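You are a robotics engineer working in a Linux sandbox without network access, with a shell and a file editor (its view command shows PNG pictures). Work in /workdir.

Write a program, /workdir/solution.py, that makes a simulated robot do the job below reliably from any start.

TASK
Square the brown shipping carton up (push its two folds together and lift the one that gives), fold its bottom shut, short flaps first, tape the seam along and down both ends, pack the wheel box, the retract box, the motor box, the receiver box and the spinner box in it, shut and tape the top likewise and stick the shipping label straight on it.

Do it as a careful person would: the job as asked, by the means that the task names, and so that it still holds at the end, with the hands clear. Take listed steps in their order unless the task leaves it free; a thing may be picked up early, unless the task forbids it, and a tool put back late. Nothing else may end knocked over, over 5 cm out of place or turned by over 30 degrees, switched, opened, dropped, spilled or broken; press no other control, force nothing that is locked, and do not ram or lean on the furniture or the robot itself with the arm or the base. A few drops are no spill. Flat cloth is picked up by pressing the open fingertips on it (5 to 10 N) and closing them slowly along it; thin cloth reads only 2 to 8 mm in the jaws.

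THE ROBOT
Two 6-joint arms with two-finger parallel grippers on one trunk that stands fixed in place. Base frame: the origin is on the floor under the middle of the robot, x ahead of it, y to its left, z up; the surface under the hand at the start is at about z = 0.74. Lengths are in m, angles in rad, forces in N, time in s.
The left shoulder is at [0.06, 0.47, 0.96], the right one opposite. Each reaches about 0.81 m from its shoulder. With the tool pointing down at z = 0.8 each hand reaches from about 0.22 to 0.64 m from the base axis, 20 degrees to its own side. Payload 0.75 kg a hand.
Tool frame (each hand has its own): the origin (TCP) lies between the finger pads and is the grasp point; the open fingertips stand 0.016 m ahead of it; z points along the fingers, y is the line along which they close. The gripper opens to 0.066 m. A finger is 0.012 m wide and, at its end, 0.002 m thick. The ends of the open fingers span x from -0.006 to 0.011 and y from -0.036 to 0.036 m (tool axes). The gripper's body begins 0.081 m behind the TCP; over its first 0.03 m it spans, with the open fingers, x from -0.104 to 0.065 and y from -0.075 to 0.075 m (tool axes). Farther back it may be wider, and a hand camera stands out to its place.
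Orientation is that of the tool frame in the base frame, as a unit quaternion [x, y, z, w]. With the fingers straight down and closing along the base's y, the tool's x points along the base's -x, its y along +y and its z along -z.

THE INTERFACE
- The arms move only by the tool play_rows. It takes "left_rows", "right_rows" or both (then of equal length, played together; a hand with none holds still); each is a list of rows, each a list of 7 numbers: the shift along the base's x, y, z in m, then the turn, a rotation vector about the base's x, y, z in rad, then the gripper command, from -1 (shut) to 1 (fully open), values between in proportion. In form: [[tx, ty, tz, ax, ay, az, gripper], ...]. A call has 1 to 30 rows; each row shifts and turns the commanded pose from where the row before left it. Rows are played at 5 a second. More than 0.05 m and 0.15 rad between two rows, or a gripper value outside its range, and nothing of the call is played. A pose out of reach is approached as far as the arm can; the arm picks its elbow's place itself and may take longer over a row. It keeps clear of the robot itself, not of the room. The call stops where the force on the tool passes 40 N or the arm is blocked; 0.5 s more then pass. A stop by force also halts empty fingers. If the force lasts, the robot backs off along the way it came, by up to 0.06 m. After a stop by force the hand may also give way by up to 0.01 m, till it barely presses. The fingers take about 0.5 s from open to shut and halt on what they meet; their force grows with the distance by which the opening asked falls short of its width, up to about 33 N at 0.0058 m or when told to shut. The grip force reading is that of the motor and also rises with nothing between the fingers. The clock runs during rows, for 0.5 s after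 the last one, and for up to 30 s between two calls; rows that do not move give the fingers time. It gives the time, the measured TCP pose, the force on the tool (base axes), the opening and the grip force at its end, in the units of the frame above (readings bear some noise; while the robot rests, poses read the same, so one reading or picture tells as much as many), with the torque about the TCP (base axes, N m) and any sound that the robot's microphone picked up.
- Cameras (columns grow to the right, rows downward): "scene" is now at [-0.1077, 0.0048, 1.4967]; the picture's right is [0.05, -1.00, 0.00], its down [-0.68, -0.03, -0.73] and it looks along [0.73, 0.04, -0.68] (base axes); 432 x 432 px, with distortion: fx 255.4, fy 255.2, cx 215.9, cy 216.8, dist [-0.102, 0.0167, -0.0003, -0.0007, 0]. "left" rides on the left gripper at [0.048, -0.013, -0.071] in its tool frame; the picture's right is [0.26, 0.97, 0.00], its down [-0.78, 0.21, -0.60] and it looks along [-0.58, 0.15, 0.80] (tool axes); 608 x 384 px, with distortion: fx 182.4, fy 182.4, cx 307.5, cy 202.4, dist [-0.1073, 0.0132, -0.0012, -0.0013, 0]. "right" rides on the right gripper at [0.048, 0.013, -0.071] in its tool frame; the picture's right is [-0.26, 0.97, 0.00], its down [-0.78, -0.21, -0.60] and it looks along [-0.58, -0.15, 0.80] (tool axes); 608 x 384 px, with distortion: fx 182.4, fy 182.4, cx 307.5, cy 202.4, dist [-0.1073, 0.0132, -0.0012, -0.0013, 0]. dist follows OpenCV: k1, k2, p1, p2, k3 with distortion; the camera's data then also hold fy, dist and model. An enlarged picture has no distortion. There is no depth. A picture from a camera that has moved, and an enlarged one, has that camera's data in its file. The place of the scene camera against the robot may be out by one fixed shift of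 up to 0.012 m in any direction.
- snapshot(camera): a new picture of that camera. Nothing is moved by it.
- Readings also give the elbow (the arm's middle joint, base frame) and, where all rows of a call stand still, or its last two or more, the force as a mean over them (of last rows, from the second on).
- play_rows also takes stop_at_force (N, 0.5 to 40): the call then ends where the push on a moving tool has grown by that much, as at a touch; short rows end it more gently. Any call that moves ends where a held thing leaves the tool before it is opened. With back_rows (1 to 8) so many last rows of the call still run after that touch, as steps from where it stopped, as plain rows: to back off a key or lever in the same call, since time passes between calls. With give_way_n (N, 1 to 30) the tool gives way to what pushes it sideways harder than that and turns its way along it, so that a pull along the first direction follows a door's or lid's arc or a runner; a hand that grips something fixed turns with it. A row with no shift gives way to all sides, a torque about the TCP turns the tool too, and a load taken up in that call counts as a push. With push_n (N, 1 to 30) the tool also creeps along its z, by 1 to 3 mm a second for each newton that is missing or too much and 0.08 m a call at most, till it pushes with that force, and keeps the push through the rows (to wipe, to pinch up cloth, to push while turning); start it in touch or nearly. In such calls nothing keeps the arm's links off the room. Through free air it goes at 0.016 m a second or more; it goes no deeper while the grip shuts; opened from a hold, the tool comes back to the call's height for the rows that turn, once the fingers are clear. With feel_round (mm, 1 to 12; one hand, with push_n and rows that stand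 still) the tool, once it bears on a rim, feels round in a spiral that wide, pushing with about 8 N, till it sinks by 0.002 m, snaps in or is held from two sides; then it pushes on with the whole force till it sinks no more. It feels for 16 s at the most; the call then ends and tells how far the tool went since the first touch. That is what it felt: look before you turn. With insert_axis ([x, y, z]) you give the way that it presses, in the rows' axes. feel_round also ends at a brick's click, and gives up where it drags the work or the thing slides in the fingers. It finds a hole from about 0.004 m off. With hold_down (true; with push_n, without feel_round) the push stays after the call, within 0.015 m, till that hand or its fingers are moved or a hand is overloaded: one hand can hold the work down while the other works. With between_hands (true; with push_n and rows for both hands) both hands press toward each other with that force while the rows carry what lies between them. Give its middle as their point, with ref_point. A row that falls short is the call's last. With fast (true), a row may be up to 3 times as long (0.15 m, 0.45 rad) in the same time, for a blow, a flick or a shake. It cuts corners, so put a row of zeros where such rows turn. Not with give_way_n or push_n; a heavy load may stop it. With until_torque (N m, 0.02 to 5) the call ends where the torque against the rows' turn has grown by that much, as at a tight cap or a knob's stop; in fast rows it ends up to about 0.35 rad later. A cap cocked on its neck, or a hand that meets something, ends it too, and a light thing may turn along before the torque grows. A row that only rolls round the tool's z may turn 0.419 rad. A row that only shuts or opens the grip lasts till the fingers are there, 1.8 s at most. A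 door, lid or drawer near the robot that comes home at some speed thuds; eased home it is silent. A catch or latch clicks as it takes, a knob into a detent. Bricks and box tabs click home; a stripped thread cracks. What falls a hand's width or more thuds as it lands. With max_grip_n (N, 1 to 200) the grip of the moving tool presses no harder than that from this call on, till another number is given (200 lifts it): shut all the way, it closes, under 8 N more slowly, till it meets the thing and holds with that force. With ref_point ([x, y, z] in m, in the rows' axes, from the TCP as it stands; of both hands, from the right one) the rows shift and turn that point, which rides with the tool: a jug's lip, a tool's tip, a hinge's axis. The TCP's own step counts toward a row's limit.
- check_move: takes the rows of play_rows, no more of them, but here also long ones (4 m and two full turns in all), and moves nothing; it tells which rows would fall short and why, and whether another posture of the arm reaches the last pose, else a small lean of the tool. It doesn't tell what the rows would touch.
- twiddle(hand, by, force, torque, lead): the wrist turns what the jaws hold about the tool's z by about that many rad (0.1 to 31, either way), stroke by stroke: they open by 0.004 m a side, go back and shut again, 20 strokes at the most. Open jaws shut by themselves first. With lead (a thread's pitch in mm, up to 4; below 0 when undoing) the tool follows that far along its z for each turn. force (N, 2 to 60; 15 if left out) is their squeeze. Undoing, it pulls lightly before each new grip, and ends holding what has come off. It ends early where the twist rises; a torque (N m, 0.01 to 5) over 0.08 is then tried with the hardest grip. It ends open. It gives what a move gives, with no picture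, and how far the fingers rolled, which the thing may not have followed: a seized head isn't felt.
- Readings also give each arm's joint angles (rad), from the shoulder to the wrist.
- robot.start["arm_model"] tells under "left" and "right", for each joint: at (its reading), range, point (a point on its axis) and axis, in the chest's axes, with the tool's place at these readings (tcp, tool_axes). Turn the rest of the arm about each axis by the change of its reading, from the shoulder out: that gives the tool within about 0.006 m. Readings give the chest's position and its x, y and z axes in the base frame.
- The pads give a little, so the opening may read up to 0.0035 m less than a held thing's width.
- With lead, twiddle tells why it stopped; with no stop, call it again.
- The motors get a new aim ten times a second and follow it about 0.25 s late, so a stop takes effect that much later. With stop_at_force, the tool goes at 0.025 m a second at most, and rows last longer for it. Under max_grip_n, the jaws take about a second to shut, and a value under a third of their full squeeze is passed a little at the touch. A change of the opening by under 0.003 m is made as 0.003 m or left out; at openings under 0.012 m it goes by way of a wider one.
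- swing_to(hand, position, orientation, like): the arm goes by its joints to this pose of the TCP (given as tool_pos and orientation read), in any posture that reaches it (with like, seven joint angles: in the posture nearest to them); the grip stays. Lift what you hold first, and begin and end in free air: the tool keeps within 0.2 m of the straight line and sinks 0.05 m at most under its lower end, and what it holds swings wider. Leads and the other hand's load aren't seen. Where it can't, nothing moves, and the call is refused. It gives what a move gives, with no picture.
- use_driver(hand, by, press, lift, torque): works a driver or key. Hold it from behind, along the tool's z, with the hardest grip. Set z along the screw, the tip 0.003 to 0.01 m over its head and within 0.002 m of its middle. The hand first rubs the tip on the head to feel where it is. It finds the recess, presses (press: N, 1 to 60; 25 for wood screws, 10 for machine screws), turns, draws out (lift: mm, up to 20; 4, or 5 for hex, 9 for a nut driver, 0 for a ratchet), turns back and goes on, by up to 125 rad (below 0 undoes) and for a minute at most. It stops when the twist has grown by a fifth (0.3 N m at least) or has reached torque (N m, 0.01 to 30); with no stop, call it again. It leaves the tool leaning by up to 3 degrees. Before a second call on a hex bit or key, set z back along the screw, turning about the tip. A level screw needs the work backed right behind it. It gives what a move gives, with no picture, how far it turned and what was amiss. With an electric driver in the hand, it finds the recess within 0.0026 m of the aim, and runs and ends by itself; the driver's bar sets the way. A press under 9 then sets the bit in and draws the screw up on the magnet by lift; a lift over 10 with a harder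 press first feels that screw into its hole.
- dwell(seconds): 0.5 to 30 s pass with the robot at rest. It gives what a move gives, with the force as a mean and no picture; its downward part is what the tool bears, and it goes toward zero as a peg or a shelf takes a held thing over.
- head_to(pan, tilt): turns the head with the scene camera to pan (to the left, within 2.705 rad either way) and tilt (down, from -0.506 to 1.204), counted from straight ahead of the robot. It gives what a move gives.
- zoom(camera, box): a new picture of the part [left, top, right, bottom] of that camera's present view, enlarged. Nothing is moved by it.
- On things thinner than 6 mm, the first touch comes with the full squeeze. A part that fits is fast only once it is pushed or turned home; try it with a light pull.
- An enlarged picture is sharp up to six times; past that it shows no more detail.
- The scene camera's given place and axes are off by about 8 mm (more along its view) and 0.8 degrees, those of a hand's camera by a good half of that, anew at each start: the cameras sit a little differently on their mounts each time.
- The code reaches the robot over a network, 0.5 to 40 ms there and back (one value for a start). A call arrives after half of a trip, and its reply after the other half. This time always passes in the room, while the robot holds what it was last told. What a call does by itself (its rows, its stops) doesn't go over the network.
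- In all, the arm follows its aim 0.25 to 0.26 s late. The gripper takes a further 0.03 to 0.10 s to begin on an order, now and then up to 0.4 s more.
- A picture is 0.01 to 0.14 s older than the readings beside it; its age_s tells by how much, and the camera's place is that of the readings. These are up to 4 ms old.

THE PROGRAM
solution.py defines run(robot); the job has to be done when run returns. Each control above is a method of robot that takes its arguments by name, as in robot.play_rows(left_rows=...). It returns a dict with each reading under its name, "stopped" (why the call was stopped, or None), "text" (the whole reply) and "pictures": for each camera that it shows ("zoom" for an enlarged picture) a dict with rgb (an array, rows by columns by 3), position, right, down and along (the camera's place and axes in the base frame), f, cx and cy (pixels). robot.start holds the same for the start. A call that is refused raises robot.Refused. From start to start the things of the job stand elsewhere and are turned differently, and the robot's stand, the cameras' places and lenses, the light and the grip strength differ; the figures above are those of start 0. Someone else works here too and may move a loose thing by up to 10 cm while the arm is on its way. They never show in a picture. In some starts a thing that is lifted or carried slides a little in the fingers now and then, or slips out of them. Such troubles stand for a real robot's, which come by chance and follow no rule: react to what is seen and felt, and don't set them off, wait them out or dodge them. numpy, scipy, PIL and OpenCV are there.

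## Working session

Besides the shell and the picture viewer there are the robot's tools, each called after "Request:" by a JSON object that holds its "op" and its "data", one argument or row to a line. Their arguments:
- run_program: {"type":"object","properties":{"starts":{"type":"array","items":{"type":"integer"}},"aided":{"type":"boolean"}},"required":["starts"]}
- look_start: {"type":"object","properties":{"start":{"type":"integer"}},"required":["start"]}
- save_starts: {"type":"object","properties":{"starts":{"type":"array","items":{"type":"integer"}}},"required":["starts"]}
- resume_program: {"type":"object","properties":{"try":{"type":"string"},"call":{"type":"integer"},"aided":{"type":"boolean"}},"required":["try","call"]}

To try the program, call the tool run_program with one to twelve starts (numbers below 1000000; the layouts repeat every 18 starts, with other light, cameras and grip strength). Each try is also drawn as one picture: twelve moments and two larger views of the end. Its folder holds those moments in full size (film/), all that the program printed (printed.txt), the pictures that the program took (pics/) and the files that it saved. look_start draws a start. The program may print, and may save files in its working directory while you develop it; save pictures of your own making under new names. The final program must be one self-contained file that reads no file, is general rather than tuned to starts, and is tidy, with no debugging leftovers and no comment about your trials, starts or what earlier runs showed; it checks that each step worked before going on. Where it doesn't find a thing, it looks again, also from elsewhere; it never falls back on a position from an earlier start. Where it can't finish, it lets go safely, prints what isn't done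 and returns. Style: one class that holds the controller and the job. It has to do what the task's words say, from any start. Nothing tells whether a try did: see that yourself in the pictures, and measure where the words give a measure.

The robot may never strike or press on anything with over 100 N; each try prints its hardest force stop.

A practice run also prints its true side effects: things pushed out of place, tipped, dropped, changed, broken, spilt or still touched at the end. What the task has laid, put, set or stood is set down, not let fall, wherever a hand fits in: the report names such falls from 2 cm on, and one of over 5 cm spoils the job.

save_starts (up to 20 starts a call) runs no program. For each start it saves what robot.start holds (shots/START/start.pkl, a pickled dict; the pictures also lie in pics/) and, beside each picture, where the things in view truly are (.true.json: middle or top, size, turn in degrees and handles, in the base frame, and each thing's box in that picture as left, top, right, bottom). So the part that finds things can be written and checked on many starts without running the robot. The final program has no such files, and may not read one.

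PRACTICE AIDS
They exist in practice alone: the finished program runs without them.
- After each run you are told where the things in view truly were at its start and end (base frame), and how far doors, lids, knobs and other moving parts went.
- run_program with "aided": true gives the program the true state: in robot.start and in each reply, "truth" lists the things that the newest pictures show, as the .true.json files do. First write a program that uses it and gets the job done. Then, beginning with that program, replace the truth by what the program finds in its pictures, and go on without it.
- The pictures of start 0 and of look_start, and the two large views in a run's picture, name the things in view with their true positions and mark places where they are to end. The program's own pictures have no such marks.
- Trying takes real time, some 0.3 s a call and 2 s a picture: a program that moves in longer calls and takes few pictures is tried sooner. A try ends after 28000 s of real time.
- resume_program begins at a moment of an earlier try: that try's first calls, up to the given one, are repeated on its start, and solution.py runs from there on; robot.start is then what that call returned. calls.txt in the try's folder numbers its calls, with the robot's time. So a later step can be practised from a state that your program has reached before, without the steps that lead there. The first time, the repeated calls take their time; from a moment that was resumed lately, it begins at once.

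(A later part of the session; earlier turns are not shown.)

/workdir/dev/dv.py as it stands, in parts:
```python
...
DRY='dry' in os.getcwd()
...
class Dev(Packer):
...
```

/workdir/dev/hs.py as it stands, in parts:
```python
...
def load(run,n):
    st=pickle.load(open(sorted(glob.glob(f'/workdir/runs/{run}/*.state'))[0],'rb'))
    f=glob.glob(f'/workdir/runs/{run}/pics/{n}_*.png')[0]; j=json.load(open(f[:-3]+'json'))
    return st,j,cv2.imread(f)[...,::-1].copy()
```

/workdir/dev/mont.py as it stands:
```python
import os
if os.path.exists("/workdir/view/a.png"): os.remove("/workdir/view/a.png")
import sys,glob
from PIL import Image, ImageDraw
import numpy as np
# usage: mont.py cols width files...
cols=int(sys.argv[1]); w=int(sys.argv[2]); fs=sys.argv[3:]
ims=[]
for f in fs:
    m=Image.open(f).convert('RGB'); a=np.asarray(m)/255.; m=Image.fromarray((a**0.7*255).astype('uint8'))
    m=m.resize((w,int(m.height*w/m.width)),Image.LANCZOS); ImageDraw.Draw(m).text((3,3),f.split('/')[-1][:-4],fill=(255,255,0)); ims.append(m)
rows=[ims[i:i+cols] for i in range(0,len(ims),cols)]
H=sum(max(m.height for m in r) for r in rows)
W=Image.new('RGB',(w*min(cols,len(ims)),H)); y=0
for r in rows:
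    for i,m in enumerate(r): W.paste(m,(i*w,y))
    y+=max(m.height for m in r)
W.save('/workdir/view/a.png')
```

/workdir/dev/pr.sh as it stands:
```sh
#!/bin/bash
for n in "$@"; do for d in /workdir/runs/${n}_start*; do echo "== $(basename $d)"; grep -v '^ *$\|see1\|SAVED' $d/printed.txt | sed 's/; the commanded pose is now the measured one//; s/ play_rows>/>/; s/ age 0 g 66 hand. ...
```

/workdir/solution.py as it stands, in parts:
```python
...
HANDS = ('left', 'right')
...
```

```bash
cd /workdir; awk '/SAVED 22stow/{p=1} p' runs/108_start60/printed.txt | grep -v '^ *$' | cut -c1-170 | head -6; cat dev/lg.py; python3 dev/lg.py 108_start70 601 642 | cut -c1-150
```

```text
SAVED 22stow 674 t 790
   [677] f103 see1 q0.96 371,62,41,89 u -15,-0,-19,2: ktf=-19 ftf=-15 lw=92 rbf=90 true 370,60,794 yaw 40
  <716 play_rows> stopped in row 1 (left hand): the force on the tool passed its limit at 42 N (the readings are from after the stop); the commanded pose is now the measu
Trouble: a move was cut short (stopped in row 1 (left hand): the force on the tool passed its limit at 42 N (the readings are from after the stop); the commanded pose is 
   [727] f111 see3 q0.69 331,81,23,89 u 54,84,41,90: ktf=2 ftf=53 ltf=88 lw=92 rtf=91 in 328,76,749 yaw 23
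   [729] f112 see1 q0.81 331,81,23,89 u 54,84,41,90: kbf=89 ktf=2 ftf=53 ltf=88 lw=92 rtf=91 true 330,78,794 yaw 23
exec(open('/workdir/src/a_geometry.py').read())
import pickle,sys,glob
run,a,b=sys.argv[1],int(sys.argv[2]),int(sys.argv[3])
st=sorted(glob.glob(f'/workdir/runs/{sys.argv[4] if len(sys.argv)>4 else run}/*.state'))
if st: bias=pickle.load(open(st[0],'rb'))['bias']
else:
    l=[l for l in open(f'/workdir/runs/{run}/printed.txt') if l.startswith('calib')][-1].split('|')
    bias={h:np.array(eval(l[i+1]))/1e3 for i,h in enumerate(HANDS)}
I=lambda v,k=1:','.join(f'{x*k:.0f}' for x in v)
for n,aim,goal,r in pickle.load(open(f'/workdir/runs/{run}/log2.pkl','rb')):
    if a<=n<=b:
        o=str(n)
        for h in HANDS:
            p,R=forward(h,np.delete(r[h+'_joint angles'],2)+bias[h]); g,G=forward(h,goal[h]); tip=p+R[:,2]*TIP
            o+=f" | {h[0]} {I(tip,1e3)} e {I(tip-g-G[:,2]*TIP,1e3)} r {I(np.degrees(rotvec_of(R@G.T)))} F {I(r[h+'_contact_force'])} g{r[h+'_finger_gap']*1e3:.0f}"
        print(o)
602 | l 451,187,906 e -1,1,5 r 2,1,0 F 1,0,3 g0 | r 260,-34,894 e -2,-3,-4 r -2,1,-0 F 0,1,3 g0
603 | l 451,186,898 e -2,-1,-3 r 0,0,-0 F 10,-5,-0 g0 | r 261,-33,889 e -0,-2,-9 r -1,0,0 F 3,9,-1 g0
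604 | l 451,186,898 e -1,-0,-3 r 0,0,-0 F 4,-1,-3 g0 | r 262,-31,899 e -0,0,-0 r -0,0,0 F 0,1,-4 g0
605 | l 451,186,900 e -1,-0,-1 r -0,0,-0 F 2,-1,-4 g0 | r 262,-31,899 e -0,1,0 r -0,0,0 F 1,2,-4 g0
606 | l 396,138,847 e 4,5,5 r -0,-1,1 F 2,2,7 g0 | r 317,25,837 e -4,4,5 r 0,-0,1 F -1,1,8 g0
607 | l 396,139,841 e 4,5,-1 r 0,-0,1 F 1,1,6 g0 | r 318,25,837 e -4,4,5 r 0,-0,1 F -2,1,6 g0
608 | l 395,138,840 e 3,4,-2 r 0,-0,1 F 0,0,5 g0 | r 309,1,812 e 8,-1,4 r 0,-1,-1 F -1,-4,3 g0
609 | l 388,133,840 e -4,-1,-2 r 0,-0,-1 F -1,-1,5 g0 | r 282,-15,798 e -4,-4,-2 r -1,0,0 F -3,-8,2 g0
610 | l 388,133,840 e -4,-1,-2 r 0,0,-1 F 0,-1,5 g0 | r 316,13,807 e 1,-2,-1 r -0,0,-0 F 4,10,-3 g0
611 | l 388,133,840 e -4,-1,-2 r 0,0,-1 F -0,-3,5 g0 | r 315,14,958 e -1,-2,-9 r -3,1,-0 F 1,1,-4 g0
612 | l 388,133,840 e -4,-1,-2 r 0,0,-1 F -0,-0,5 g0 | r 436,-25,975 e -35,21,-10 r -1,-35,53 F -8,-6,-2 g0
613 | l 388,133,840 e -4,-1,-2 r 0,0,-1 F -1,-1,4 g0 | r 470,-48,978 e -1,-2,-8 r -1,1,-1 F -10,-7,-2 g0
614 | l 388,133,840 e -4,-1,-2 r 0,0,-1 F -1,-3,5 g0 | r 470,-49,940 e -1,-3,-6 r -1,0,-1 F 1,0,2 g0
615 | l 388,133,839 e -5,-1,-3 r 0,0,-1 F 0,-2,4 g0 | r 448,-27,887 e -2,-4,-7 r -1,-0,-1 F 2,-1,3 g0
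616 | l 388,133,839 e -5,-1,-3 r 0,0,-1 F -1,-2,6 g0 | r 448,-23,889 e -2,-0,-5 r -0,1,-0 F -9,-6,-0 g0
617 | l 388,133,839 e -5,-1,-3 r 0,0,-1 F -0,-2,5 g0 | r 450,-22,891 e -0,0,-3 r -0,0,0 F 0,1,-2 g0
618 | l 388,133,839 e -5,-1,-3 r 0,0,-1 F 0,-2,4 g0 | r 450,-22,893 e -0,1,-2 r -0,0,-0 F 10,8,-2 g0
619 | l 388,134,838 e -5,0,-4 r 1,0,-0 F -0,-1,4 g0 | r 449,-20,895 e 2,-1,-0 r -0,-0,-0 F 8,7,-2 g0
620 | l 388,134,838 e -5,0,-4 r 1,0,-0 F -0,-1,4 g0 | r 444,-16,897 e 0,0,0 r -0,-0,-0 F 2,2,-3 g0
621 | l 388,134,838 e -5,0,-4 r 1,0,-0 F -0,-2,5 g0 | r 443,-14,899 e 2,-1,0 r -0,-0,-0 F -1,-1,-1 g0
622 | l 388,134,838 e -5,0,-4 r 1,0,-0 F -1,-1,5 g0 | r 442,-12,899 e 4,-2,-0 r -0,-0,-0 F 6,4,-2 g0
623 | l 388,134,838 e -5,0,-4 r 1,0,-0 F -1,-1,4 g0 | r 439,-10,898 e 3,-3,-2 r -0,0,-1 F 4,1,-4 g0
624 | l 388,134,838 e -5,0,-4 r 1,0,-0 F -1,1,4 g0 | r 438,-7,900 e 4,-3,-1 r -0,-0,-0 F 7,2,-4 g0
625 | l 388,135,838 e -4,1,-4 r 1,0,-0 F -1,0,5 g0 | r 430,2,903 e -1,2,2 r 0,-0,0 F 2,-1,-4 g0
626 | l 388,135,838 e -4,1,-4 r 1,0,-0 F -1,-0,4 g0 | r 429,2,903 e 1,-1,2 r 0,-0,-0 F -3,-8,-1 g0
627 | l 388,135,838 e -4,1,-4 r 1,0,-0 F -2,0,4 g0 | r 426,6,902 e 1,0,2 r 0,-1,0 F -1,-5,2 g0
628 | l 388,135,838 e -4,1,-4 r 1,0,-0 F -2,-1,4 g0 | r 424,9,903 e 2,1,3 r 0,-1,-0 F 3,-2,2 g0
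629 | l 388,135,838 e -4,1,-4 r 1,0,-0 F -1,1,5 g0 | r 421,12,899 e 1,-0,0 r 0,-0,-0 F 1,-4,2 g0
630 | l 388,135,838 e -4,1,-4 r 1,0,-0 F -1,1,4 g0 | r 419,16,897 e 5,-2,2 r 0,-0,-1 F 2,-4,4 g0
631 | l 388,136,838 e -4,2,-4 r 1,0,-0 F -2,1,5 g0 | r 414,22,891 e 6,-4,1 r 0,-0,-1 F 4,-4,4 g0
632 | l 388,137,838 e -4,3,-4 r 1,0,-0 F -1,1,5 g0 | r 407,29,885 e 4,-2,1 r -0,-0,-1 F 2,-8,6 g0
633 | l 388,137,838 e -4,3,-4 r 1,0,-0 F -2,0,5 g0 | r 402,37,877 e 3,1,1 r 0,-0,-1 F 2,-6,8 g0
634 | l 388,137,837 e -4,3,-5 r 1,0,-0 F -1,-0,5 g0 | r 399,42,871 e 3,3,4 r 1,-1,-1 F 7,-0,8 g0
635 | l 388,137,837 e -4,3,-5 r 1,0,-0 F -1,0,4 g0 | r 394,46,863 e 0,5,5 r 1,-0,0 F 6,-2,10 g0
636 | l 388,136,837 e -4,2,-5 r 1,0,-0 F -1,-0,4 g0 | r 392,45,846 e -0,2,3 r 0,-0,-1 F 5,4,23 g0
637 | l 392,136,975 e -0,3,0 r 2,1,0 F 1,-1,-5 g0 | r 393,45,847 e -0,2,4 r 0,-0,-1 F 2,3,22 g0
638 | l 277,180,995 e 0,1,8 r 0,-1,1 F 4,-5,2 g0 | r 392,45,847 e -0,2,4 r 0,-0,-1 F 3,3,22 g0
639 | l 276,180,953 e -1,2,7 r 0,-0,0 F -0,-1,3 g0 | r 392,45,847 e -0,2,4 r 0,-0,-1 F 2,4,22 g0
640 | l 300,140,928 e 2,-14,33 r -4,-3,0 F -6,5,24 g0 | r 392,45,847 e -0,3,4 r 0,-0,-1 F 3,4,21 g0
641 | l 304,139,928 e 6,-15,33 r -5,-3,0 F 2,-1,1 g0 | r 392,46,848 e -1,3,5 r 0,-0,-1 F -2,-4,3 g0
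642 | l 304,139,929 e -1,-0,1 r 0,0,0 F -0,1,1 g20 | r 395,46,851 e 2,3,8 r 1,-0,-1 F 3,2,4 g20
```

```bash
cd /workdir; python3 dev/lg.py 108_start65 575 612 | cut -c1-150 | awk 'NR<8 || NR%2==0'; echo; python3 dev/lg.py 108_start60 681 716 | cut -c1-150 | awk 'NR<3 || NR>20 && NR%2==1'
```

```text
575 | l 452,179,903 e 1,-2,2 r -0,-0,-0 F 8,-4,-2 g0 | r 260,-36,898 e 0,0,-1 r -0,0,-0 F 2,4,-5 g0
576 | l 393,131,848 e 2,2,6 r -0,-1,0 F 0,0,6 g0 | r 312,21,837 e -8,5,5 r 1,-0,0 F -2,1,8 g0
577 | l 392,131,842 e 1,2,0 r 0,-0,0 F -0,1,4 g0 | r 312,21,837 e -7,5,5 r 1,-0,1 F -1,1,7 g0
578 | l 391,131,841 e 0,2,-1 r 0,-0,0 F 0,1,4 g0 | r 305,-2,813 e 6,0,5 r 1,-1,-0 F -1,-5,4 g0
579 | l 386,126,841 e -5,-2,-0 r 0,-0,-1 F -2,-1,5 g0 | r 280,-20,798 e -4,-4,-1 r -2,-0,-0 F -4,-8,1 g0
580 | l 386,126,841 e -5,-2,-0 r 0,-0,-1 F -1,-1,5 g0 | r 313,10,808 e -1,-1,0 r 0,-0,-0 F 5,10,-2 g0
581 | l 385,126,841 e -5,-2,-1 r 0,-0,-1 F -1,-1,4 g0 | r 313,8,961 e -1,-3,-7 r -2,1,0 F 0,1,-5 g0
582 | l 385,127,841 e -6,-2,-1 r 0,0,-1 F -1,-1,4 g0 | r 433,-28,977 e -35,22,-10 r -2,-35,53 F -9,-8,-3 g0
584 | l 385,127,841 e -6,-2,-1 r 0,0,-1 F -2,-2,4 g0 | r 468,-52,942 e 0,-2,-5 r -1,0,-0 F 2,1,4 g0
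586 | l 385,127,840 e -6,-2,-2 r 0,0,-1 F -2,-1,3 g0 | r 447,-28,892 e -2,0,-2 r -0,0,0 F -1,-0,1 g0
588 | l 385,127,840 e -6,-2,-2 r 0,0,-1 F -1,-1,4 g0 | r 446,-26,894 e 1,-1,-2 r -0,0,-0 F 3,2,-3 g0
590 | l 385,127,840 e -6,-2,-2 r 0,0,-1 F -1,-2,4 g0 | r 444,-19,900 e 4,-1,2 r 0,-0,-1 F 10,7,-2 g0
592 | l 385,127,840 e -6,-2,-2 r 0,0,-1 F -2,-1,5 g0 | r 437,-14,899 e 3,-2,-1 r -0,0,-1 F 8,5,-2 g0
594 | l 385,127,840 e -6,-2,-2 r 0,0,-1 F -2,0,4 g0 | r 433,-8,903 e 5,-2,2 r 0,-0,-1 F 3,-4,-1 g0
596 | l 385,127,840 e -6,-2,-2 r 0,0,-1 F -2,-0,4 g0 | r 422,1,901 e -1,0,1 r -0,-0,0 F -4,-7,0 g0
598 | l 386,129,839 e -5,1,-2 r 1,0,-0 F -4,2,4 g0 | r 417,8,899 e -1,1,-0 r -0,0,-0 F -1,-6,0 g0
600 | l 388,132,839 e -2,4,-3 r 1,0,-0 F -3,2,4 g0 | r 402,24,891 e -5,4,1 r 0,-0,0 F 4,-2,4 g0
602 | l 389,133,838 e -2,4,-4 r 1,0,-0 F -3,5,4 g0 | r 396,30,874 e -1,-0,-2 r 0,0,-0 F 3,-3,4 g0
604 | l 389,134,838 e -1,5,-4 r 1,0,-0 F -2,3,4 g0 | r 388,39,855 e -4,3,-2 r -0,-0,0 F -1,-7,2 g0
606 | l 389,130,972 e -1,1,-3 r 2,1,-0 F 1,-1,-4 g0 | r 382,29,820 e -9,-9,-23 r -3,1,0 F 1,0,2 g0
608 | l 276,176,948 e 0,2,2 r 1,-0,0 F 1,-0,2 g0 | r 382,27,818 e -9,-10,-25 r -3,1,0 F 0,-0,2 g0
610 | l 296,148,895 e -1,-1,-0 r -0,-0,-0 F -2,2,1 g0 | r 382,27,818 e -9,-11,-25 r -4,1,0 F -0,-0,2 g0
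612 | l 301,145,898 e -0,-0,0 r -0,0,0 F -3,5,-0 g0 | r 382,27,818 e -9,-11,-25 r -4,1,0 F -0,0,2 g0

681 | l 398,135,842 e 7,5,0 r 0,0,1 F 3,2,6 g0 | r 312,22,835 e -8,4,3 r 1,-0,1 F -2,1,7 g0
682 | l 399,136,842 e 7,5,-0 r 0,-0,1 F 5,0,5 g0 | r 312,23,836 e -8,5,4 r 1,-0,1 F -2,1,7 g0
701 | l 390,131,840 e -1,0,-2 r 1,0,-0 F -0,0,4 g0 | r 424,-1,899 e -2,1,-2 r -0,0,0 F -6,-10,0 g0
703 | l 389,131,839 e -2,1,-3 r 1,0,-0 F -0,-0,4 g0 | r 422,5,902 e 1,1,3 r 0,0,-0 F -5,-9,0 g0
705 | l 389,131,839 e -2,1,-3 r 1,0,-0 F -1,0,3 g0 | r 415,13,896 e 3,-2,1 r 0,0,-1 F 3,-4,3 g0
707 | l 390,132,839 e -1,2,-3 r 1,1,-0 F 0,1,4 g0 | r 408,23,885 e 7,-5,1 r 0,-0,-1 F -2,-11,4 g0
709 | l 390,132,839 e -1,2,-3 r 1,1,-0 F 0,0,4 g0 | r 398,38,872 e 4,2,5 r 1,-0,-1 F 4,-7,9 g0
711 | l 390,130,840 e -2,-0,-2 r 0,1,0 F 0,-1,4 g0 | r 388,39,845 e -2,0,2 r -1,1,-0 F 5,7,16 g0
713 | l 275,180,988 e 1,1,3 r 0,-1,1 F 4,-6,3 g0 | r 389,39,845 e -1,-0,2 r -1,1,-0 F 5,5,18 g0
715 | l 296,137,928 e -1,-15,33 r -4,-3,-1 F -8,2,24 g0 | r 388,42,848 e -2,2,5 r -0,0,-0 F 3,8,16 g0
```

```bash
cd /workdir; f(){ echo "== $1"; awk "/$2/{p=1} p" runs/108_start$1/printed.txt | grep -v '^ *$' | sed 's/; the commanded pose is now the measured one//; s/ play_rows>/>/; s/ (the readings are from after the stop)//; s/: [klfr][a-z]*=.*\( in\| true\)/\1/' | awk '/heard: rip(, rip)*$/{printf "r";next}{print}' | cut -c1-150 | head -$3; }; f 61 'SAVED 10hold' 12; f 63 'SAVED 21hold' 9; f 64 'SAVED 14flare' 14; f 71 'SAVED 15stow' 22; f 68 'SAVED 10hold' 8
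```

```text
== 61
SAVED 10hold 184 t 220
rrrrrrrrr  <244> heard: snap
  <248> stopped in row 6 (left hand): the force on the tool passed its limit at 40 N
Trouble: a move was cut short (stopped in row 6 (left hand): the force on the tool passed its limit at 40 N).
Trouble: the tape gun is not found.
Trouble: the tape gun is not found.
Trouble: the tape gun is not found.
GAVE UP
k in its place')
                ^^^^^^^^^^^^^^^^^^^^^^^^^^^^^^^^^^^^^^^^^^^^^^^^^^^^^^^^^^^^^^^^^^^^^^^^^^^^^^^^^^^^^^^
  File "solution.py", line 794, in insist
    if done():
== 63
SAVED 21hold 727 t 769
  <752> stopped in row 4 (left hand): the held thing left the tool
Trouble: a move was cut short (stopped in row 4 (left hand): the held thing left the tool).
Trouble: the left hand cannot reach [ 0.417 -0.191  0.869].
Trouble: the left hand cannot reach [ 0.417 -0.191  0.869].
Trouble: the left hand cannot reach [ 0.417 -0.191  0.869].
GAVE UP
_home),
                                       ~~~~~~~~~~~~~^^^^^^^^^^^^^^
== 64
SAVED 14flare 321 t 413
   f42 retract scene q0.37 err -64,-420 -11 z -0
   f43 retract scene q0.37 err -64,-420 -11 z -0
   draw wheel 460,-245,31,754 by 43,25,0
[341] drawn wheel 504,-220,755 yaw -149.0 tilt 0 | s,w -83,-299 age 0 g 0 hand 510,-217,787 e 1,-0,-1 T 9,0,-10,-20,-3,20
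   f50 retract scene q0.34 err -64,-423 -10 z 0
   f51 retract scene q0.35 err -64,-423 -10 z 0
   f53 motor scene q0.74 err 0,-2 -0 z -0
   [373] f59 see1 q0.53 371,60,41,89 u -17,-1,-15,3 true 322,158,798 yaw 37
Trouble: the carton is not seen in the shape that it should have.
   [387] f67 see3 q0.81 322,152,38,89 u -12,-2,-14,2 in 323,153,748 yaw 37
   f68 wheel scene q0.48 err 25,-11 36 z -27
   f69 wheel scene q0.48 err 25,-11 36 z -27
   f70 wheel right q0.49 err 13,22 21 z -27
== 71
SAVED 15stow 423 t 502
   f70 motor scene q1.00 err 9,2 0 z 0
   f71 receiver scene q0.88 err 7,5 2 z -1
   f72 spinner scene q1.00 err 8,4 2 z -0
   draw motor 303,-351,41,760 by -8,-29,0
   f73 motor right q0.72 err 6,5 -0 z -2
[438] drawn motor 289,-380,760 yaw -139.0 tilt 0 | s,w -352,-276 age 0 g 0 hand 294,-370,798 e 2,2,0 T 4,-5,-8,10,0,-3
   f74 motor scene q1.00 err 10,2 0 z -0
   f75 receiver scene q0.88 err 7,4 2 z -1
   f76 spinner scene q1.00 err 8,4 2 z -0
   f77 motor right q0.29 err -9,20 -7 z -3
   f78 motor scene q1.00 err 10,1 0 z -0
   f79 receiver scene q0.86 err 7,4 2 z -1
   f80 spinner scene q1.00 err 8,4 2 z -0
   f81 motor right q0.30 err -7,21 -6 z -3
   f82 motor scene q1.00 err 10,1 0 z -0
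   f83 receiver scene q0.88 err 7,4 2 z -1
   f84 spinner scene q1.00 err 8,4 2 z -0
   f85 motor right q0.41 err -9,20 -2 z -3
   f86 motor scene q1.00 err 10,1 1 z -0
   f87 receiver scene q0.88 err 7,4 2 z -1
   f88 spinner scene q1.00 err 8,4 2 z -0
== 68
SAVED 10hold 185 t 228
rrrrrrrrr  <245> heard: snap
  <249> stopped in row 10 (left hand): the force on the tool passed its limit at 40 N
Trouble: a move was cut short (stopped in row 10 (left hand): the force on the tool passed its limit at 40 N).
   [270] f38 see3 q0.94 388,63,45,92 u 90,87,88,89 in 381,58,921 yaw 44
   tape far ############..... ok [True]
   tape near ############..... ok [True]
   [276] f39 see1 q0.99 389,63,45,92 u 90,87,88,89 true 383,60,876 yaw 44
```

```bash
cd /workdir; python3 dev/lg.py 108_start61 243 252 | cut -c1-75; echo; python3 dev/lg.py 108_start68 244 251 | cut -c1-75; echo;  python3 dev/lg.py 108_start63 745 756 | cut -c1-75; R=runs/108_start; python3 dev/mont.py 3 420 ${R}71/fit077.jpg ${R}71/fit085.jpg ${R}64/fit059.jpg ${R}64/fit068.jpg ${R}61/film/11*.png ${R}63/film/11*.png
```

```text
243 | l 592,244,1038 e -2,2,-8 r -0,1,-0 F -12,0,-6 g22 | r 394,-1,932 e -2
244 | l 370,275,1161 e -2,0,2 r -0,0,-1 F 6,-2,-1 g22 | r 394,-1,932 e -2,-
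245 | l 370,275,1160 e -2,1,1 r -0,1,-1 F 6,-2,-0 g22 | r 396,-3,960 e 0,-3
246 | l 369,275,1159 e -3,1,1 r -0,1,-1 F 5,-1,-1 g22 | r 329,-380,1049 e -
247 | l 293,298,1063 e -2,-1,1 r 2,2,-1 F -4,2,-6 g22 | r 328,-381,1048 e -
248 | l 335,301,999 e -48,1,234 r 2,65,1 F -1,0,-3 g26 | r 328,-382,1048 e 
249 | l 335,301,1000 e -0,0,1 r 0,0,-0 F -1,1,-4 g24 | r 328,-382,1048 e -2
250 | l 336,300,1048 e 0,-1,9 r -1,-0,-0 F 1,0,-4 g0 | r 328,-382,1048 e -2
251 | l 336,300,1048 e 1,-1,9 r -1,-0,-0 F 0,-1,-3 g0 | r 328,-381,1048 e -
252 | l 364,286,1140 e 2,-2,5 r -0,-0,-0 F -8,3,-6 g0 | r 328,-381,1048 e -

244 | l 594,259,1040 e 1,1,-6 r -0,1,0 F -13,1,-7 g23 | r 419,-1,931 e 0,-1
245 | l 373,272,1160 e 3,-2,3 r -0,0,-0 F 5,-2,-1 g23 | r 419,-1,931 e 0,-1
246 | l 372,273,1158 e 2,-1,1 r -0,0,-0 F 6,-3,-2 g23 | r 419,-3,964 e -0,-
247 | l 372,273,1158 e 2,-1,1 r -0,1,-0 F 4,-1,-2 g23 | r 330,-381,1047 e 0
248 | l 295,355,1066 e 2,-0,4 r 1,2,-0 F 1,-1,-2 g23 | r 330,-381,1047 e -0
249 | l 386,351,905 e -16,2,140 r -1,41,1 F -6,3,-3 g23 | r 329,-382,1047 e
250 | l 387,352,905 e 0,0,1 r -0,0,0 F -6,2,-4 g23 | r 329,-382,1047 e -1,-
251 | l 391,351,1042 e 5,-0,-2 r 0,0,0 F 2,0,-9 g23 | r 329,-382,1047 e -1,

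745 | l 385,315,1095 e -1,0,1 r -1,1,-1 F 9,2,-3 g22 | r 390,80,851 e -1,-9
747 | l 165,-93,984 e -1,2,-4 r 1,1,-0 F 1,12,-5 g22 | r 390,80,850 e -1,-9
748 | l 168,-95,988 e 2,-1,-0 r -0,0,-0 F -0,-2,-4 g22 | r 390,80,850 e -1,
749 | l 165,-96,988 e -1,-1,0 r -0,-0,-0 F -0,-7,-4 g22 | r 390,80,850 e -1
750 | l 182,-85,982 e 8,3,-5 r 2,-1,1 F -2,-15,-6 g22 | r 391,80,851 e -1,-
751 | l 193,-75,982 e 8,4,-5 r 2,-1,1 F -4,-16,-5 g23 | r 391,80,851 e -1,-
752 | l 226,-56,1015 e 26,9,5 r 3,-3,1 F 1,-3,1 g0 | r 390,81,852 e -1,-8,-
753 | l 225,-57,1015 e -1,-1,0 r -0,0,-0 F -0,-2,1 g0 | r 390,81,852 e -1,-
754 | l 227,-58,1054 e 1,-2,4 r 0,-0,-0 F 1,-1,-4 g0 | r 378,67,1071 e 12,1
755 | l 227,-58,1056 e 1,-2,5 r 0,-0,-0 F 0,-2,-5 g0 | r 345,-375,1084 e 15
756 | l 226,-60,1137 e -0,-3,6 r -0,-0,-1 F -0,-0,-4 g0 | r 343,-375,1083 e
```

View /workdir/view/a.png

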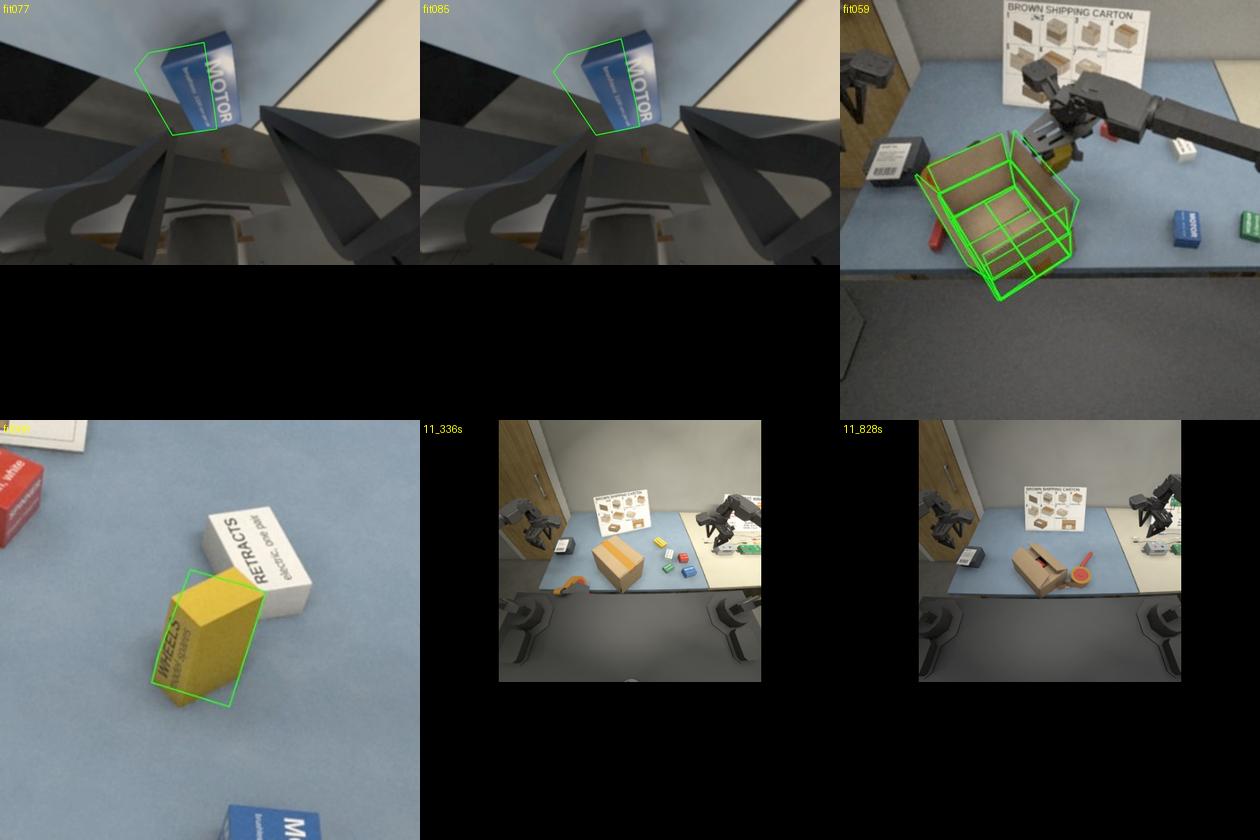

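```bash
cd /workdir; for f in runs/0{7,8,9}[0-9]_*/printed.txt runs/10[08]_*/printed.txt; do grep -q '^calib' $f || continue; awk -v n=$(basename $(dirname $f)) '/^SAVED/{last=$2} /^Trouble.*left the tool|thud|Trouble.*40 N|Trouble.*not in the hand/{s=$0; sub(/.*stopped in/,"",s); printf "%s after %s:%s\n", n,last,substr(s,1,62)}' $f; done; ls -d runs/0{7,8,9}[0-9]_* runs/10[08]_* | while read d; do grep -l '^calib' $d/printed.txt; done | wc -l
```

```text
071_start12 after 03pop:  <79 play_rows> heard: thud
084_start18 after 11tape:  <258 play_rows> heard: thud
094_start38 after 16stow: row 4 (right hand): the held thing left the tool; the command
094_start38 after 16stow: row 4 (right hand): the held thing left the tool; the command
094_start38 after 16stow: row 3 (right hand): the held thing left the tool; the command
094_start38 after 23hold: row 3 (left hand): the force on the tool passed its limit at 
094_start38 after 23hold: row 1 (left hand): the force on the tool passed its limit at 
094_start38 after 23hold: row 1 (left hand): the force on the tool passed its limit at 
094_start40 after 14flare: row 3 (right hand): the force on the tool passed its limit at
094_start42 after 02slide:  <67 play_rows> heard: thud, thud
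100_start48 after 03slide: row 6 (left hand): the force on the tool passed its limit at 
100_start48 after 11hold: row 1 (left hand): the force on the tool passed its limit at 
100_start48 after 11hold: row 2 (right hand): the force on the tool passed its limit at
100_start49 after 17stow: row 1 (right hand): the force on the tool passed its limit at
100_start56 after 21hold: row 4 (left hand): the force on the tool passed its limit at 
100_start56 after 21hold: row 4 (left hand): the force on the tool passed its limit at 
100_start56 after 21hold: row 4 (left hand): the force on the tool passed its limit at 
100_start56 after 21hold: row 4 (left hand): the force on the tool passed its limit at 
108_start61 after 10hold: row 6 (left hand): the force on the tool passed its limit at 
108_start63 after 21hold: row 4 (left hand): the held thing left the tool; the commande
108_start68 after 10hold: row 10 (left hand): the force on the tool passed its limit at
108_start70 after 19stow: row 1 (left hand): the force on the tool passed its limit at 
108_start71 after 11tape: row 2 (right hand): the force on the tool passed its limit at
74
```

```bash
cd /workdir; for s in 62 66 67; do n=$(grep 'SAVED 2[0-9]hold' runs/108_start$s/printed.txt | head -1 | cut -d' ' -f3); python3 dev/lg.py 108_start$s $((n+20)) $((n+29)) | cut -c1-62; echo; done; grep -c . runs/108_start63/calls.txt; grep 'SAVED' runs/108_start63/printed.txt | tr '\n' ' '; ls runs/108_start63/fit* | tail -12 | tr '\n' ' '
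```

```text
734 | l 184,-107,978 e 2,3,-4 r 1,1,-2 F 0,11,-6 g22 | r 392,8
735 | l 182,-109,982 e 1,-0,1 r 0,-0,-0 F 1,12,-7 g22 | r 392,
736 | l 194,-102,973 e 4,0,-6 r 1,-0,1 F -3,-17,-4 g22 | r 392
737 | l 196,-98,975 e 2,2,-5 r 1,-0,1 F -4,-15,-6 g22 | r 392,
738 | l 203,-91,995 e 1,2,-8 r 1,-0,1 F -5,-10,-8 g22 | r 392,
739 | l 213,-88,1021 e 6,1,-0 r 1,-1,0 F -3,-5,-5 g22 | r 392,
740 | l 233,-77,1034 e 22,8,-6 r 4,-2,1 F 0,-5,-9 g22 | r 392,
741 | l 235,-75,1048 e 19,6,-5 r 3,-2,1 F -1,-4,-8 g22 | r 392
742 | l 242,-63,1061 e 2,-2,-3 r 1,-1,-0 F 2,-12,-2 g22 | r 39

643 | l 378,307,799 e -3,-1,1 r 1,1,1 F 1,-0,2 g56 | r 384,77,
644 | l 378,312,797 e -3,4,-1 r -1,1,3 F 1,-2,3 g56 | r 384,77
645 | l 378,312,796 e -3,3,-2 r -1,1,3 F 0,0,3 g56 | r 384,77,
646 | l 378,313,796 e -3,5,-2 r -0,1,2 F 2,-0,-3 g56 | r 384,7
647 | l 379,313,797 e -2,5,-1 r -1,1,3 F 1,-3,-3 g56 | r 384,7
648 | l 376,312,752 e -5,4,-1 r -2,1,3 F -3,3,4 g56 | r 384,77
649 | l 381,313,752 e 0,4,-1 r -1,0,2 F -3,3,3 g56 | r 384,77,
650 | l 380,311,752 e -1,2,-1 r 0,0,1 F -1,2,-7 g56 | r 384,77
651 | l 380,309,754 e -1,1,1 r -0,0,1 F -0,-2,-6 g56 | r 384,7
652 | l 382,311,753 e 1,3,-0 r -1,0,2 F -1,2,3 g56 | r 384,77,

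687 | l 163,-118,985 e -3,-2,-1 r 0,0,-2 F 1,12,-3 g22 | r 383
688 | l 167,-116,985 e 0,-1,-1 r 0,-0,-0 F -0,4,-2 g22 | r 383
689 | l 177,-109,983 e 2,0,-1 r 1,-0,0 F -4,-16,2 g22 | r 383,
690 | l 181,-105,984 e 4,2,-1 r 1,-0,0 F -4,-16,1 g22 | r 383,
691 | l 193,-97,999 e 6,2,-9 r 1,-0,1 F -4,-19,-3 g23 | r 383,
692 | l 198,-92,1018 e 6,3,-8 r 2,0,1 F -3,-14,-6 g23 | r 383,
693 | l 215,-85,1037 e 18,5,-7 r 3,-1,0 F 0,-1,-8 g22 | r 383,
694 | l 220,-84,1051 e 18,3,-8 r 3,-1,0 F 0,-5,-8 g22 | r 383,
695 | l 230,-71,1062 e 5,-3,-6 r 1,0,0 F 2,-15,-1 g22 | r 383,

795
SAVED 01calibrate 33 t 26 SAVED 02slide 47 t 44 SAVED 03pop 77 t 79 SAVED 04stand 96 t 104 SAVED 05twist 112 t 129 SAVED 06start 122 t 141 SAVED 07fold 136 t 164 SAVED 08carry 150 t 180 SAVED 09crease 176 t 207 SAVED 10hold 186 t 219 SAVED 11tape 262 t 328 SAVED 12roll 297 t 371 SAVED 13carry 311 t 388 SAVED 14flare 322 t 405 SAVED 15stow 400 t 463 SAVED 16stow 491 t 541 SAVED 17stow 538 t 581 SAVED 18stow 607 t 641 SAVED 19stow 649 t 678 SAVED 20fold 717 t 757 SAVED 21hold 727 t 769 runs/108_start63/fit120.jpg runs/108_start63/fit121.jpg runs/108_start63/fit122.jpg runs/108_start63/fit123.jpg runs/108_start63/fit124.jpg runs/108_start63/fit125.jpg runs/108_start63/fit126.jpg runs/108_start63/fit127.jpg runs/108_start63/fit128.jpg runs/108_start63/fit129.jpg runs/108_start63/fit130.jpg runs/108_start63/fit131.jpg 
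```

```bash
cd /workdir; python3 - <<'P'
import pickle
for s in range(60,72):
    L=pickle.load(open(f'runs/108_start{s}/log2.pkl','rb'))
    g=[r['left_grip_force'] for n,a,go,r in L if 0.02<r['left_finger_gap']<0.025 and r['left_grip_force']>10]
    import numpy as np; print(s,np.median(g).round(1),end=' | ')
P
ls -t runs/108_start63/pics | grep png | sort -n | tail -32 | tr '\n' ' '; grep -n 'zoom\|snap' runs/108_start63/calls.txt | tail -32 | awk '{printf "%s ",$1}' ; R=runs/108_start; python3 dev/mont.py 3 420 ${R}63/fit12[0-2].jpg ${R}64/fit05[4-7].jpg ${R}64/film/0[89]*.png
```

```text
60 23.0 | 61 28.1 | 62 32.7 | 63 33.0 | 64 26.0 | 65 29.4 | 66 24.0 | 67 23.9 | 68 23.0 | 69 33.0 | 70 25.0 | 71 32.0 | 760_zoom.png 761_zoom.png 763_zoom.png 771_zoom.png 773_scene.png 774_zoom.png 776_zoom.png 790_zoom.png 804_scene.png 805_zoom.png 806_zoom.png 808_scene.png 809_zoom.png 810_zoom.png 814_scene.png 815_zoom.png 816_zoom.png 818_scene.png 819_zoom.png 820_zoom.png 824_scene.png 825_zoom.png 826_zoom.png 828_scene.png 829_zoom.png 830_zoom.png 834_scene.png 835_zoom.png 836_zoom.png 838_scene.png 839_zoom.png 840_zoom.png 716:716 717:717 719:719 727:727 729:729 730:730 732:732 746:746 759:759 760:760 761:761 763:763 764:764 765:765 769:769 770:770 771:771 773:773 774:774 775:775 779:779 780:780 781:781 783:783 784:784 785:785 789:789 790:790 791:791 793:793 794:794 795:795 
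```

View /workdir/view/a.png

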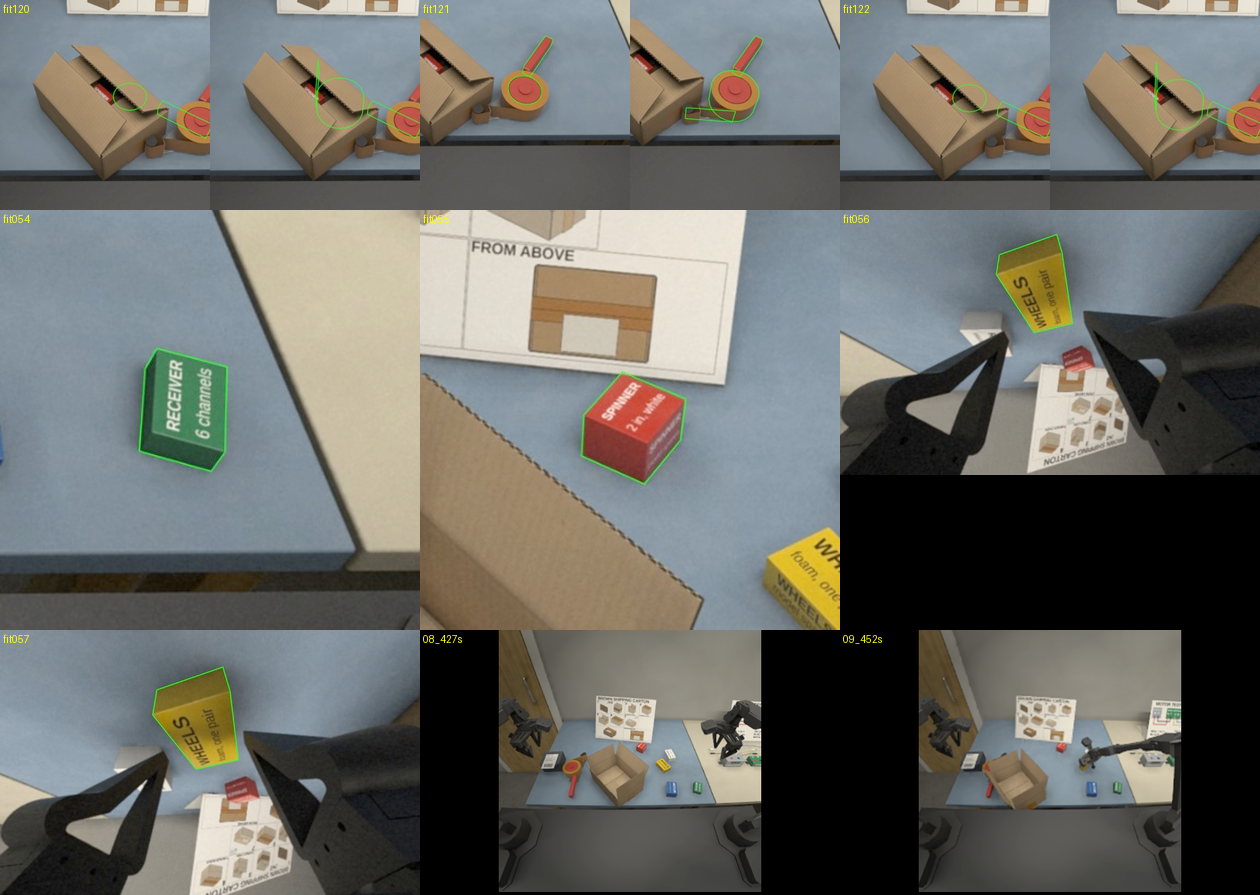

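```bash
cd /workdir; python3 dev/lg.py 108_start64 362 384 | cut -d'|' -f1,3; grep -n 'zoom\|snap' runs/108_start64/calls.txt | awk -F: '$1>360 && $1<376{printf "%s ",$1}'; ls runs/108_start64/pics | grep png | sort -n | awk -F_ '$1>370 && $1<420' | tr '\n' ' '; python3 - <<'P'
from PIL import Image
a=Image.open('/workdir/runs/108_start64/fit059.jpg'); print(a.size)
b=Image.open('/workdir/runs/108_start63/fit119.jpg'); print(b.size)
P
python3 dev/mont.py 2 640 runs/108_start63/fit11[6-9].jpg
```

```text
362 | r 496,-223,786 e -0,2,3 r 0,-0,0 F -6,-3,3 g66
363 | r 497,-224,783 e 0,0,-0 r -0,-0,-0 F -6,-3,2 g66
365 | r 497,-224,778 e -1,0,-1 r 0,0,0 F -2,-1,3 g66
366 | r 497,-226,778 e -0,-1,-1 r 0,0,-1 F -3,-1,-1 g66
367 | r 497,-225,778 e -0,-0,-1 r -0,0,0 F -2,-1,-0 g66
368 | r 496,-222,748 e -1,2,1 r 0,0,1 F -1,-1,4 g66
369 | r 497,-223,747 e 0,1,1 r 0,-0,0 F -1,-1,5 g52
370 | r 494,-227,978 e -3,-3,-9 r 0,1,0 F 2,1,-4 g52
371 | r 371,50,981 e 5,-5,-11 r -1,1,-0 F -5,-12,-4 g52
374 | r 371,51,982 e 6,-5,-10 r -1,1,-0 F -5,-11,-3 g52
375 | r 360,43,1032 e 1,1,-14 r -1,1,0 F 2,2,-5 g52
376 | r 495,-230,850 e -2,-5,-7 r 0,1,-0 F 9,6,-4 g52
377 | r 514,-215,778 e 16,9,31 r 3,-4,0 F -1,0,28 g52
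378 | r 495,-226,744 e -3,-2,-3 r 0,1,1 F 2,0,6 g66
379 | r 494,-228,859 e -3,-3,-6 r 0,1,0 F 0,-1,-3 g66
380 | r 330,-381,1045 e 0,-1,1 r 0,2,-0 F 4,2,1 g66
381 | r 329,-381,1045 e -1,-1,1 r 0,2,-0 F 6,2,0 g66
361 364 372 373 375_right.png 379_scene.png 382_scene.png 383_zoom.png 384_scene.png 385_zoom.png 386_zoom.png 387_scene.png 388_zoom.png 389_scene.png 390_zoom.png 391_scene.png 392_zoom.png 399_right.png 402_right.png 410_zoom.png 411_zoom.png (384, 384)
(768, 384)
```

View /workdir/view/a.png

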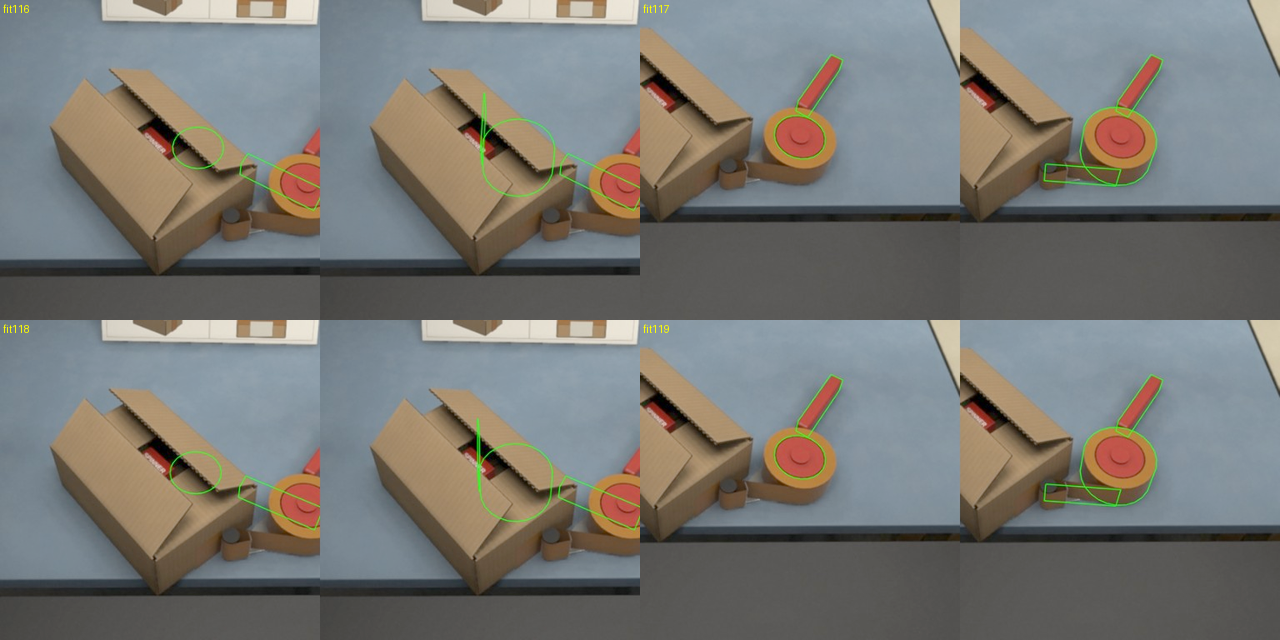

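```bash
cd /workdir; cat > dev/at.sh <<'E'
#!/bin/bash
# usage: at.sh "RUN:call:code" ...  resume at any logged call (state = latest saved before it; aim, goal from the log)
cd /workdir; python3 - "$@" <<'P'
import sys,pickle
T={}
for a in sys.argv[1:]:
    run,n,x=a.split(':',2); n=int(n)
    st=[l.split()[1] for l in open(f'/workdir/runs/{run}/printed.txt') if l.startswith('SAVED ') and int(l.split()[2])<=n][-1]
    T[int(run.split('start')[1].split('_')[0])]=(run,st,n,x); print(run,st,n)
open('/workdir/dev/m8.py','w').write(open('/workdir/dev/p1.py').read()+open('/workdir/dev/full.py').read()+f'''
def main(robot,S):
    T={T!r}
    run,st,n,x=list(T.values())[0] if DRY else T[int(os.getcwd().split('start')[-1].split('_')[0])]
    s=Dev(robot,run+'/'+st,n); S.append(s)
    _,s.aim,s.goal,r=[e for e in pickle.load(open(f'/workdir/runs/{{run}}/log2.pkl','rb')) if e[0]<=n][-1]
    if DRY: robot.r.update(r); robot.aim=dict(s.aim); s.now=dict(robot.r)
    s.jaws={{h:-1 if r[h+'_grip_force']>5 or r[h+'_finger_gap']<0.003 else r[h+'_finger_gap']/0.033-1 for h in HANDS}}
    exec(x,dict(globals(),s=s))
''')
P
cat src/[a-y]_*.py dev/dv.py dev/g.py dev/m8.py > solution.py; python3 dev/dry.py | grep -v 'left q'
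E
bash dev/at.sh "108_start64:369:
for k,z in enumerate((0.8,0.9,1.008)):
    s.rise(z,'right'); s.peek(s.pose('right')[0],0.25,f'a{k}'); s.thing('wheel box') if not DRY else 0; s.peek(None,None,f'b{k}','right')
s.travel(right=shifted(s.target('right'),vec(-0.1,-0.1,0))); s.peek(s.pose('right')[0],0.25,'a3'); s.thing('wheel box') if not DRY else 0" "108_start61:247:s.peek(s.pose('left')[0]-Z*0.1,0.5,'a0'); s.peek(None,None,'a1','right'); s.peek(None,None,'a2','left'); s.thing('red tape gun'); s.show()"
```

```text
108_start64 14flare 369
108_start61 10hold 247
dry ok 11
```

Request:
{"op": "resume_program", "data": {
  "try": "108_start64",
  "call": 369,
  "aided": true
}}

```text
start 64: the program ran to its end; ended at 446 s after 11 calls; force stops 0; side effects: spare wheel box is still touched; picture: runs/109_start64/film.png
truly, at the start (base frame, m): wheel box middle [0.459, -0.241, 0.755], turned -152.0 degrees; brown shipping carton inside top [0.345, 0.084, 0.828], turned -70.0 degrees; retract box middle [0.593, -0.28, 0.756], turned 11.0 degrees; motor box middle [0.327, -0.24, 0.76], turned 173.0 degrees; receiver box middle [0.338, -0.396, 0.752], turned -19.0 degrees; spinner box middle [0.662, -0.094, 0.761], turned -34.0 degrees; shipping label middle [0.492, 0.468, 0.815], turned -87.0 degrees; brown shipping carton left wall middle [0.374, 0.133, 0.749], turned to 2.0 degrees (shut 90.0, open 0.0); brown shipping carton left bottom flap middle [0.29, 0.101, 0.749], turned to 0.0 degrees (shut 90.0, open 0.0); brown shipping carton front bottom flap middle [0.299, 0.067, 0.742], turned to 0.0 degrees (shut 90.0, open 0.0); brown shipping carton left top flap middle [0.459, 0.164, 0.749], turned to 0.0 degrees (shut 90.0, open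 0.0); brown shipping carton front top flap middle [0.474, 0.133, 0.742], turned to 0.0 degrees (shut 90.0, open 0.0); red tape gun middle [0.43, 0.32, 0.769], turned -1.0 degrees; brown shipping carton back bottom flap middle [0.358, -0.092, 0.752], turned to 0.0 degrees (shut 90.0, open 0.0); brown shipping carton back wall middle [0.446, -0.059, 0.752], turned to 178.0 degrees (shut 90.0, open 0.0); brown shipping carton back top flap middle [0.534, -0.026, 0.752], turned to 0.0 degrees (shut 90.0, open 0.0)
truly, at the end (base frame, m): brown shipping carton middle [0.428, -0.006, 0.793], turned -140.0 degrees; wheel box middle [0.399, -0.321, 0.984], turned -149.0 degrees; brown shipping carton inside top [0.372, 0.06, 0.748], turned -140.0 degrees; retract box middle [0.593, -0.28, 0.756], turned 11.0 degrees; motor box middle [0.327, -0.24, 0.76], turned 173.0 degrees; receiver box middle [0.338, -0.396, 0.752], turned -19.0 degrees; spinner box middle [0.662, -0.094, 0.761], turned -34.0 degrees; shipping label middle [0.492, 0.468, 0.815], turned -87.0 degrees; brown shipping carton back top flap middle [0.313, 0.14, 0.885], turned to -15.8 degrees (shut 90.0, open 0.0); red tape gun middle [0.431, 0.324, 0.769], turned 2.0 degrees; brown shipping carton left top flap middle [0.468, 0.142, 0.883], turned to -1.0 degrees (shut 90.0, open 0.0); brown shipping carton front top flap middle [0.437, -0.016, 0.885], turned to -17.6 degrees (shut 90.0, open 0.0); brown shipping carton right top flap middle [0.282, -0.016, 0.883], turned to 0.6 degrees (shut 90.0, open 0.0); label feeder middle [0.518, 0.469, 0.777], turned -87.0 degrees; brown shipping carton back wall middle [0.321, 0.131, 0.792], turned to 87.9 degrees (shut 90.0, open 0.0); brown shipping carton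 left wall middle [0.468, 0.141, 0.793], turned to 92.1 degrees (shut 90.0, open 0.0)
truly, parts that move: brown shipping carton left wall turns from 90 (shut) to 0 (open) degrees: 2 at the start, 2 to 103 on the way, 92.1 at the end; brown shipping carton left bottom flap turns from 90 (shut) to 0 (open) degrees: 0 at the start, -0.6 to 169.4 on the way, 89.8 at the end; brown shipping carton front bottom flap turns from 90 (shut) to 0 (open) degrees: 0 at the start, -3.7 to 90.3 on the way, 89.7 at the end; brown shipping carton left top flap turns from 90 (shut) to 0 (open) degrees: 0 at the start, -1.2 to 0 on the way, -1 at the end; brown shipping carton front top flap turns from 90 (shut) to 0 (open) degrees: 0 at the start, -41.1 to 3.1 on the way, -17.6 at the end; brown shipping carton back bottom flap turns from 90 (shut) to 0 (open) degrees: 0 at the start, -18.8 to 90.3 on the way, 90 at the end; brown shipping carton back wall turns from 90 (shut) to 0 (open) degrees: 178 at the start, 77 to 178 on the way, 87.9 at the end; brown shipping carton back top flap turns from 90 (shut) to 0 (open) degrees: 0 at the start, -38.2 to 4.5 on the way, -15.8 at the end
```

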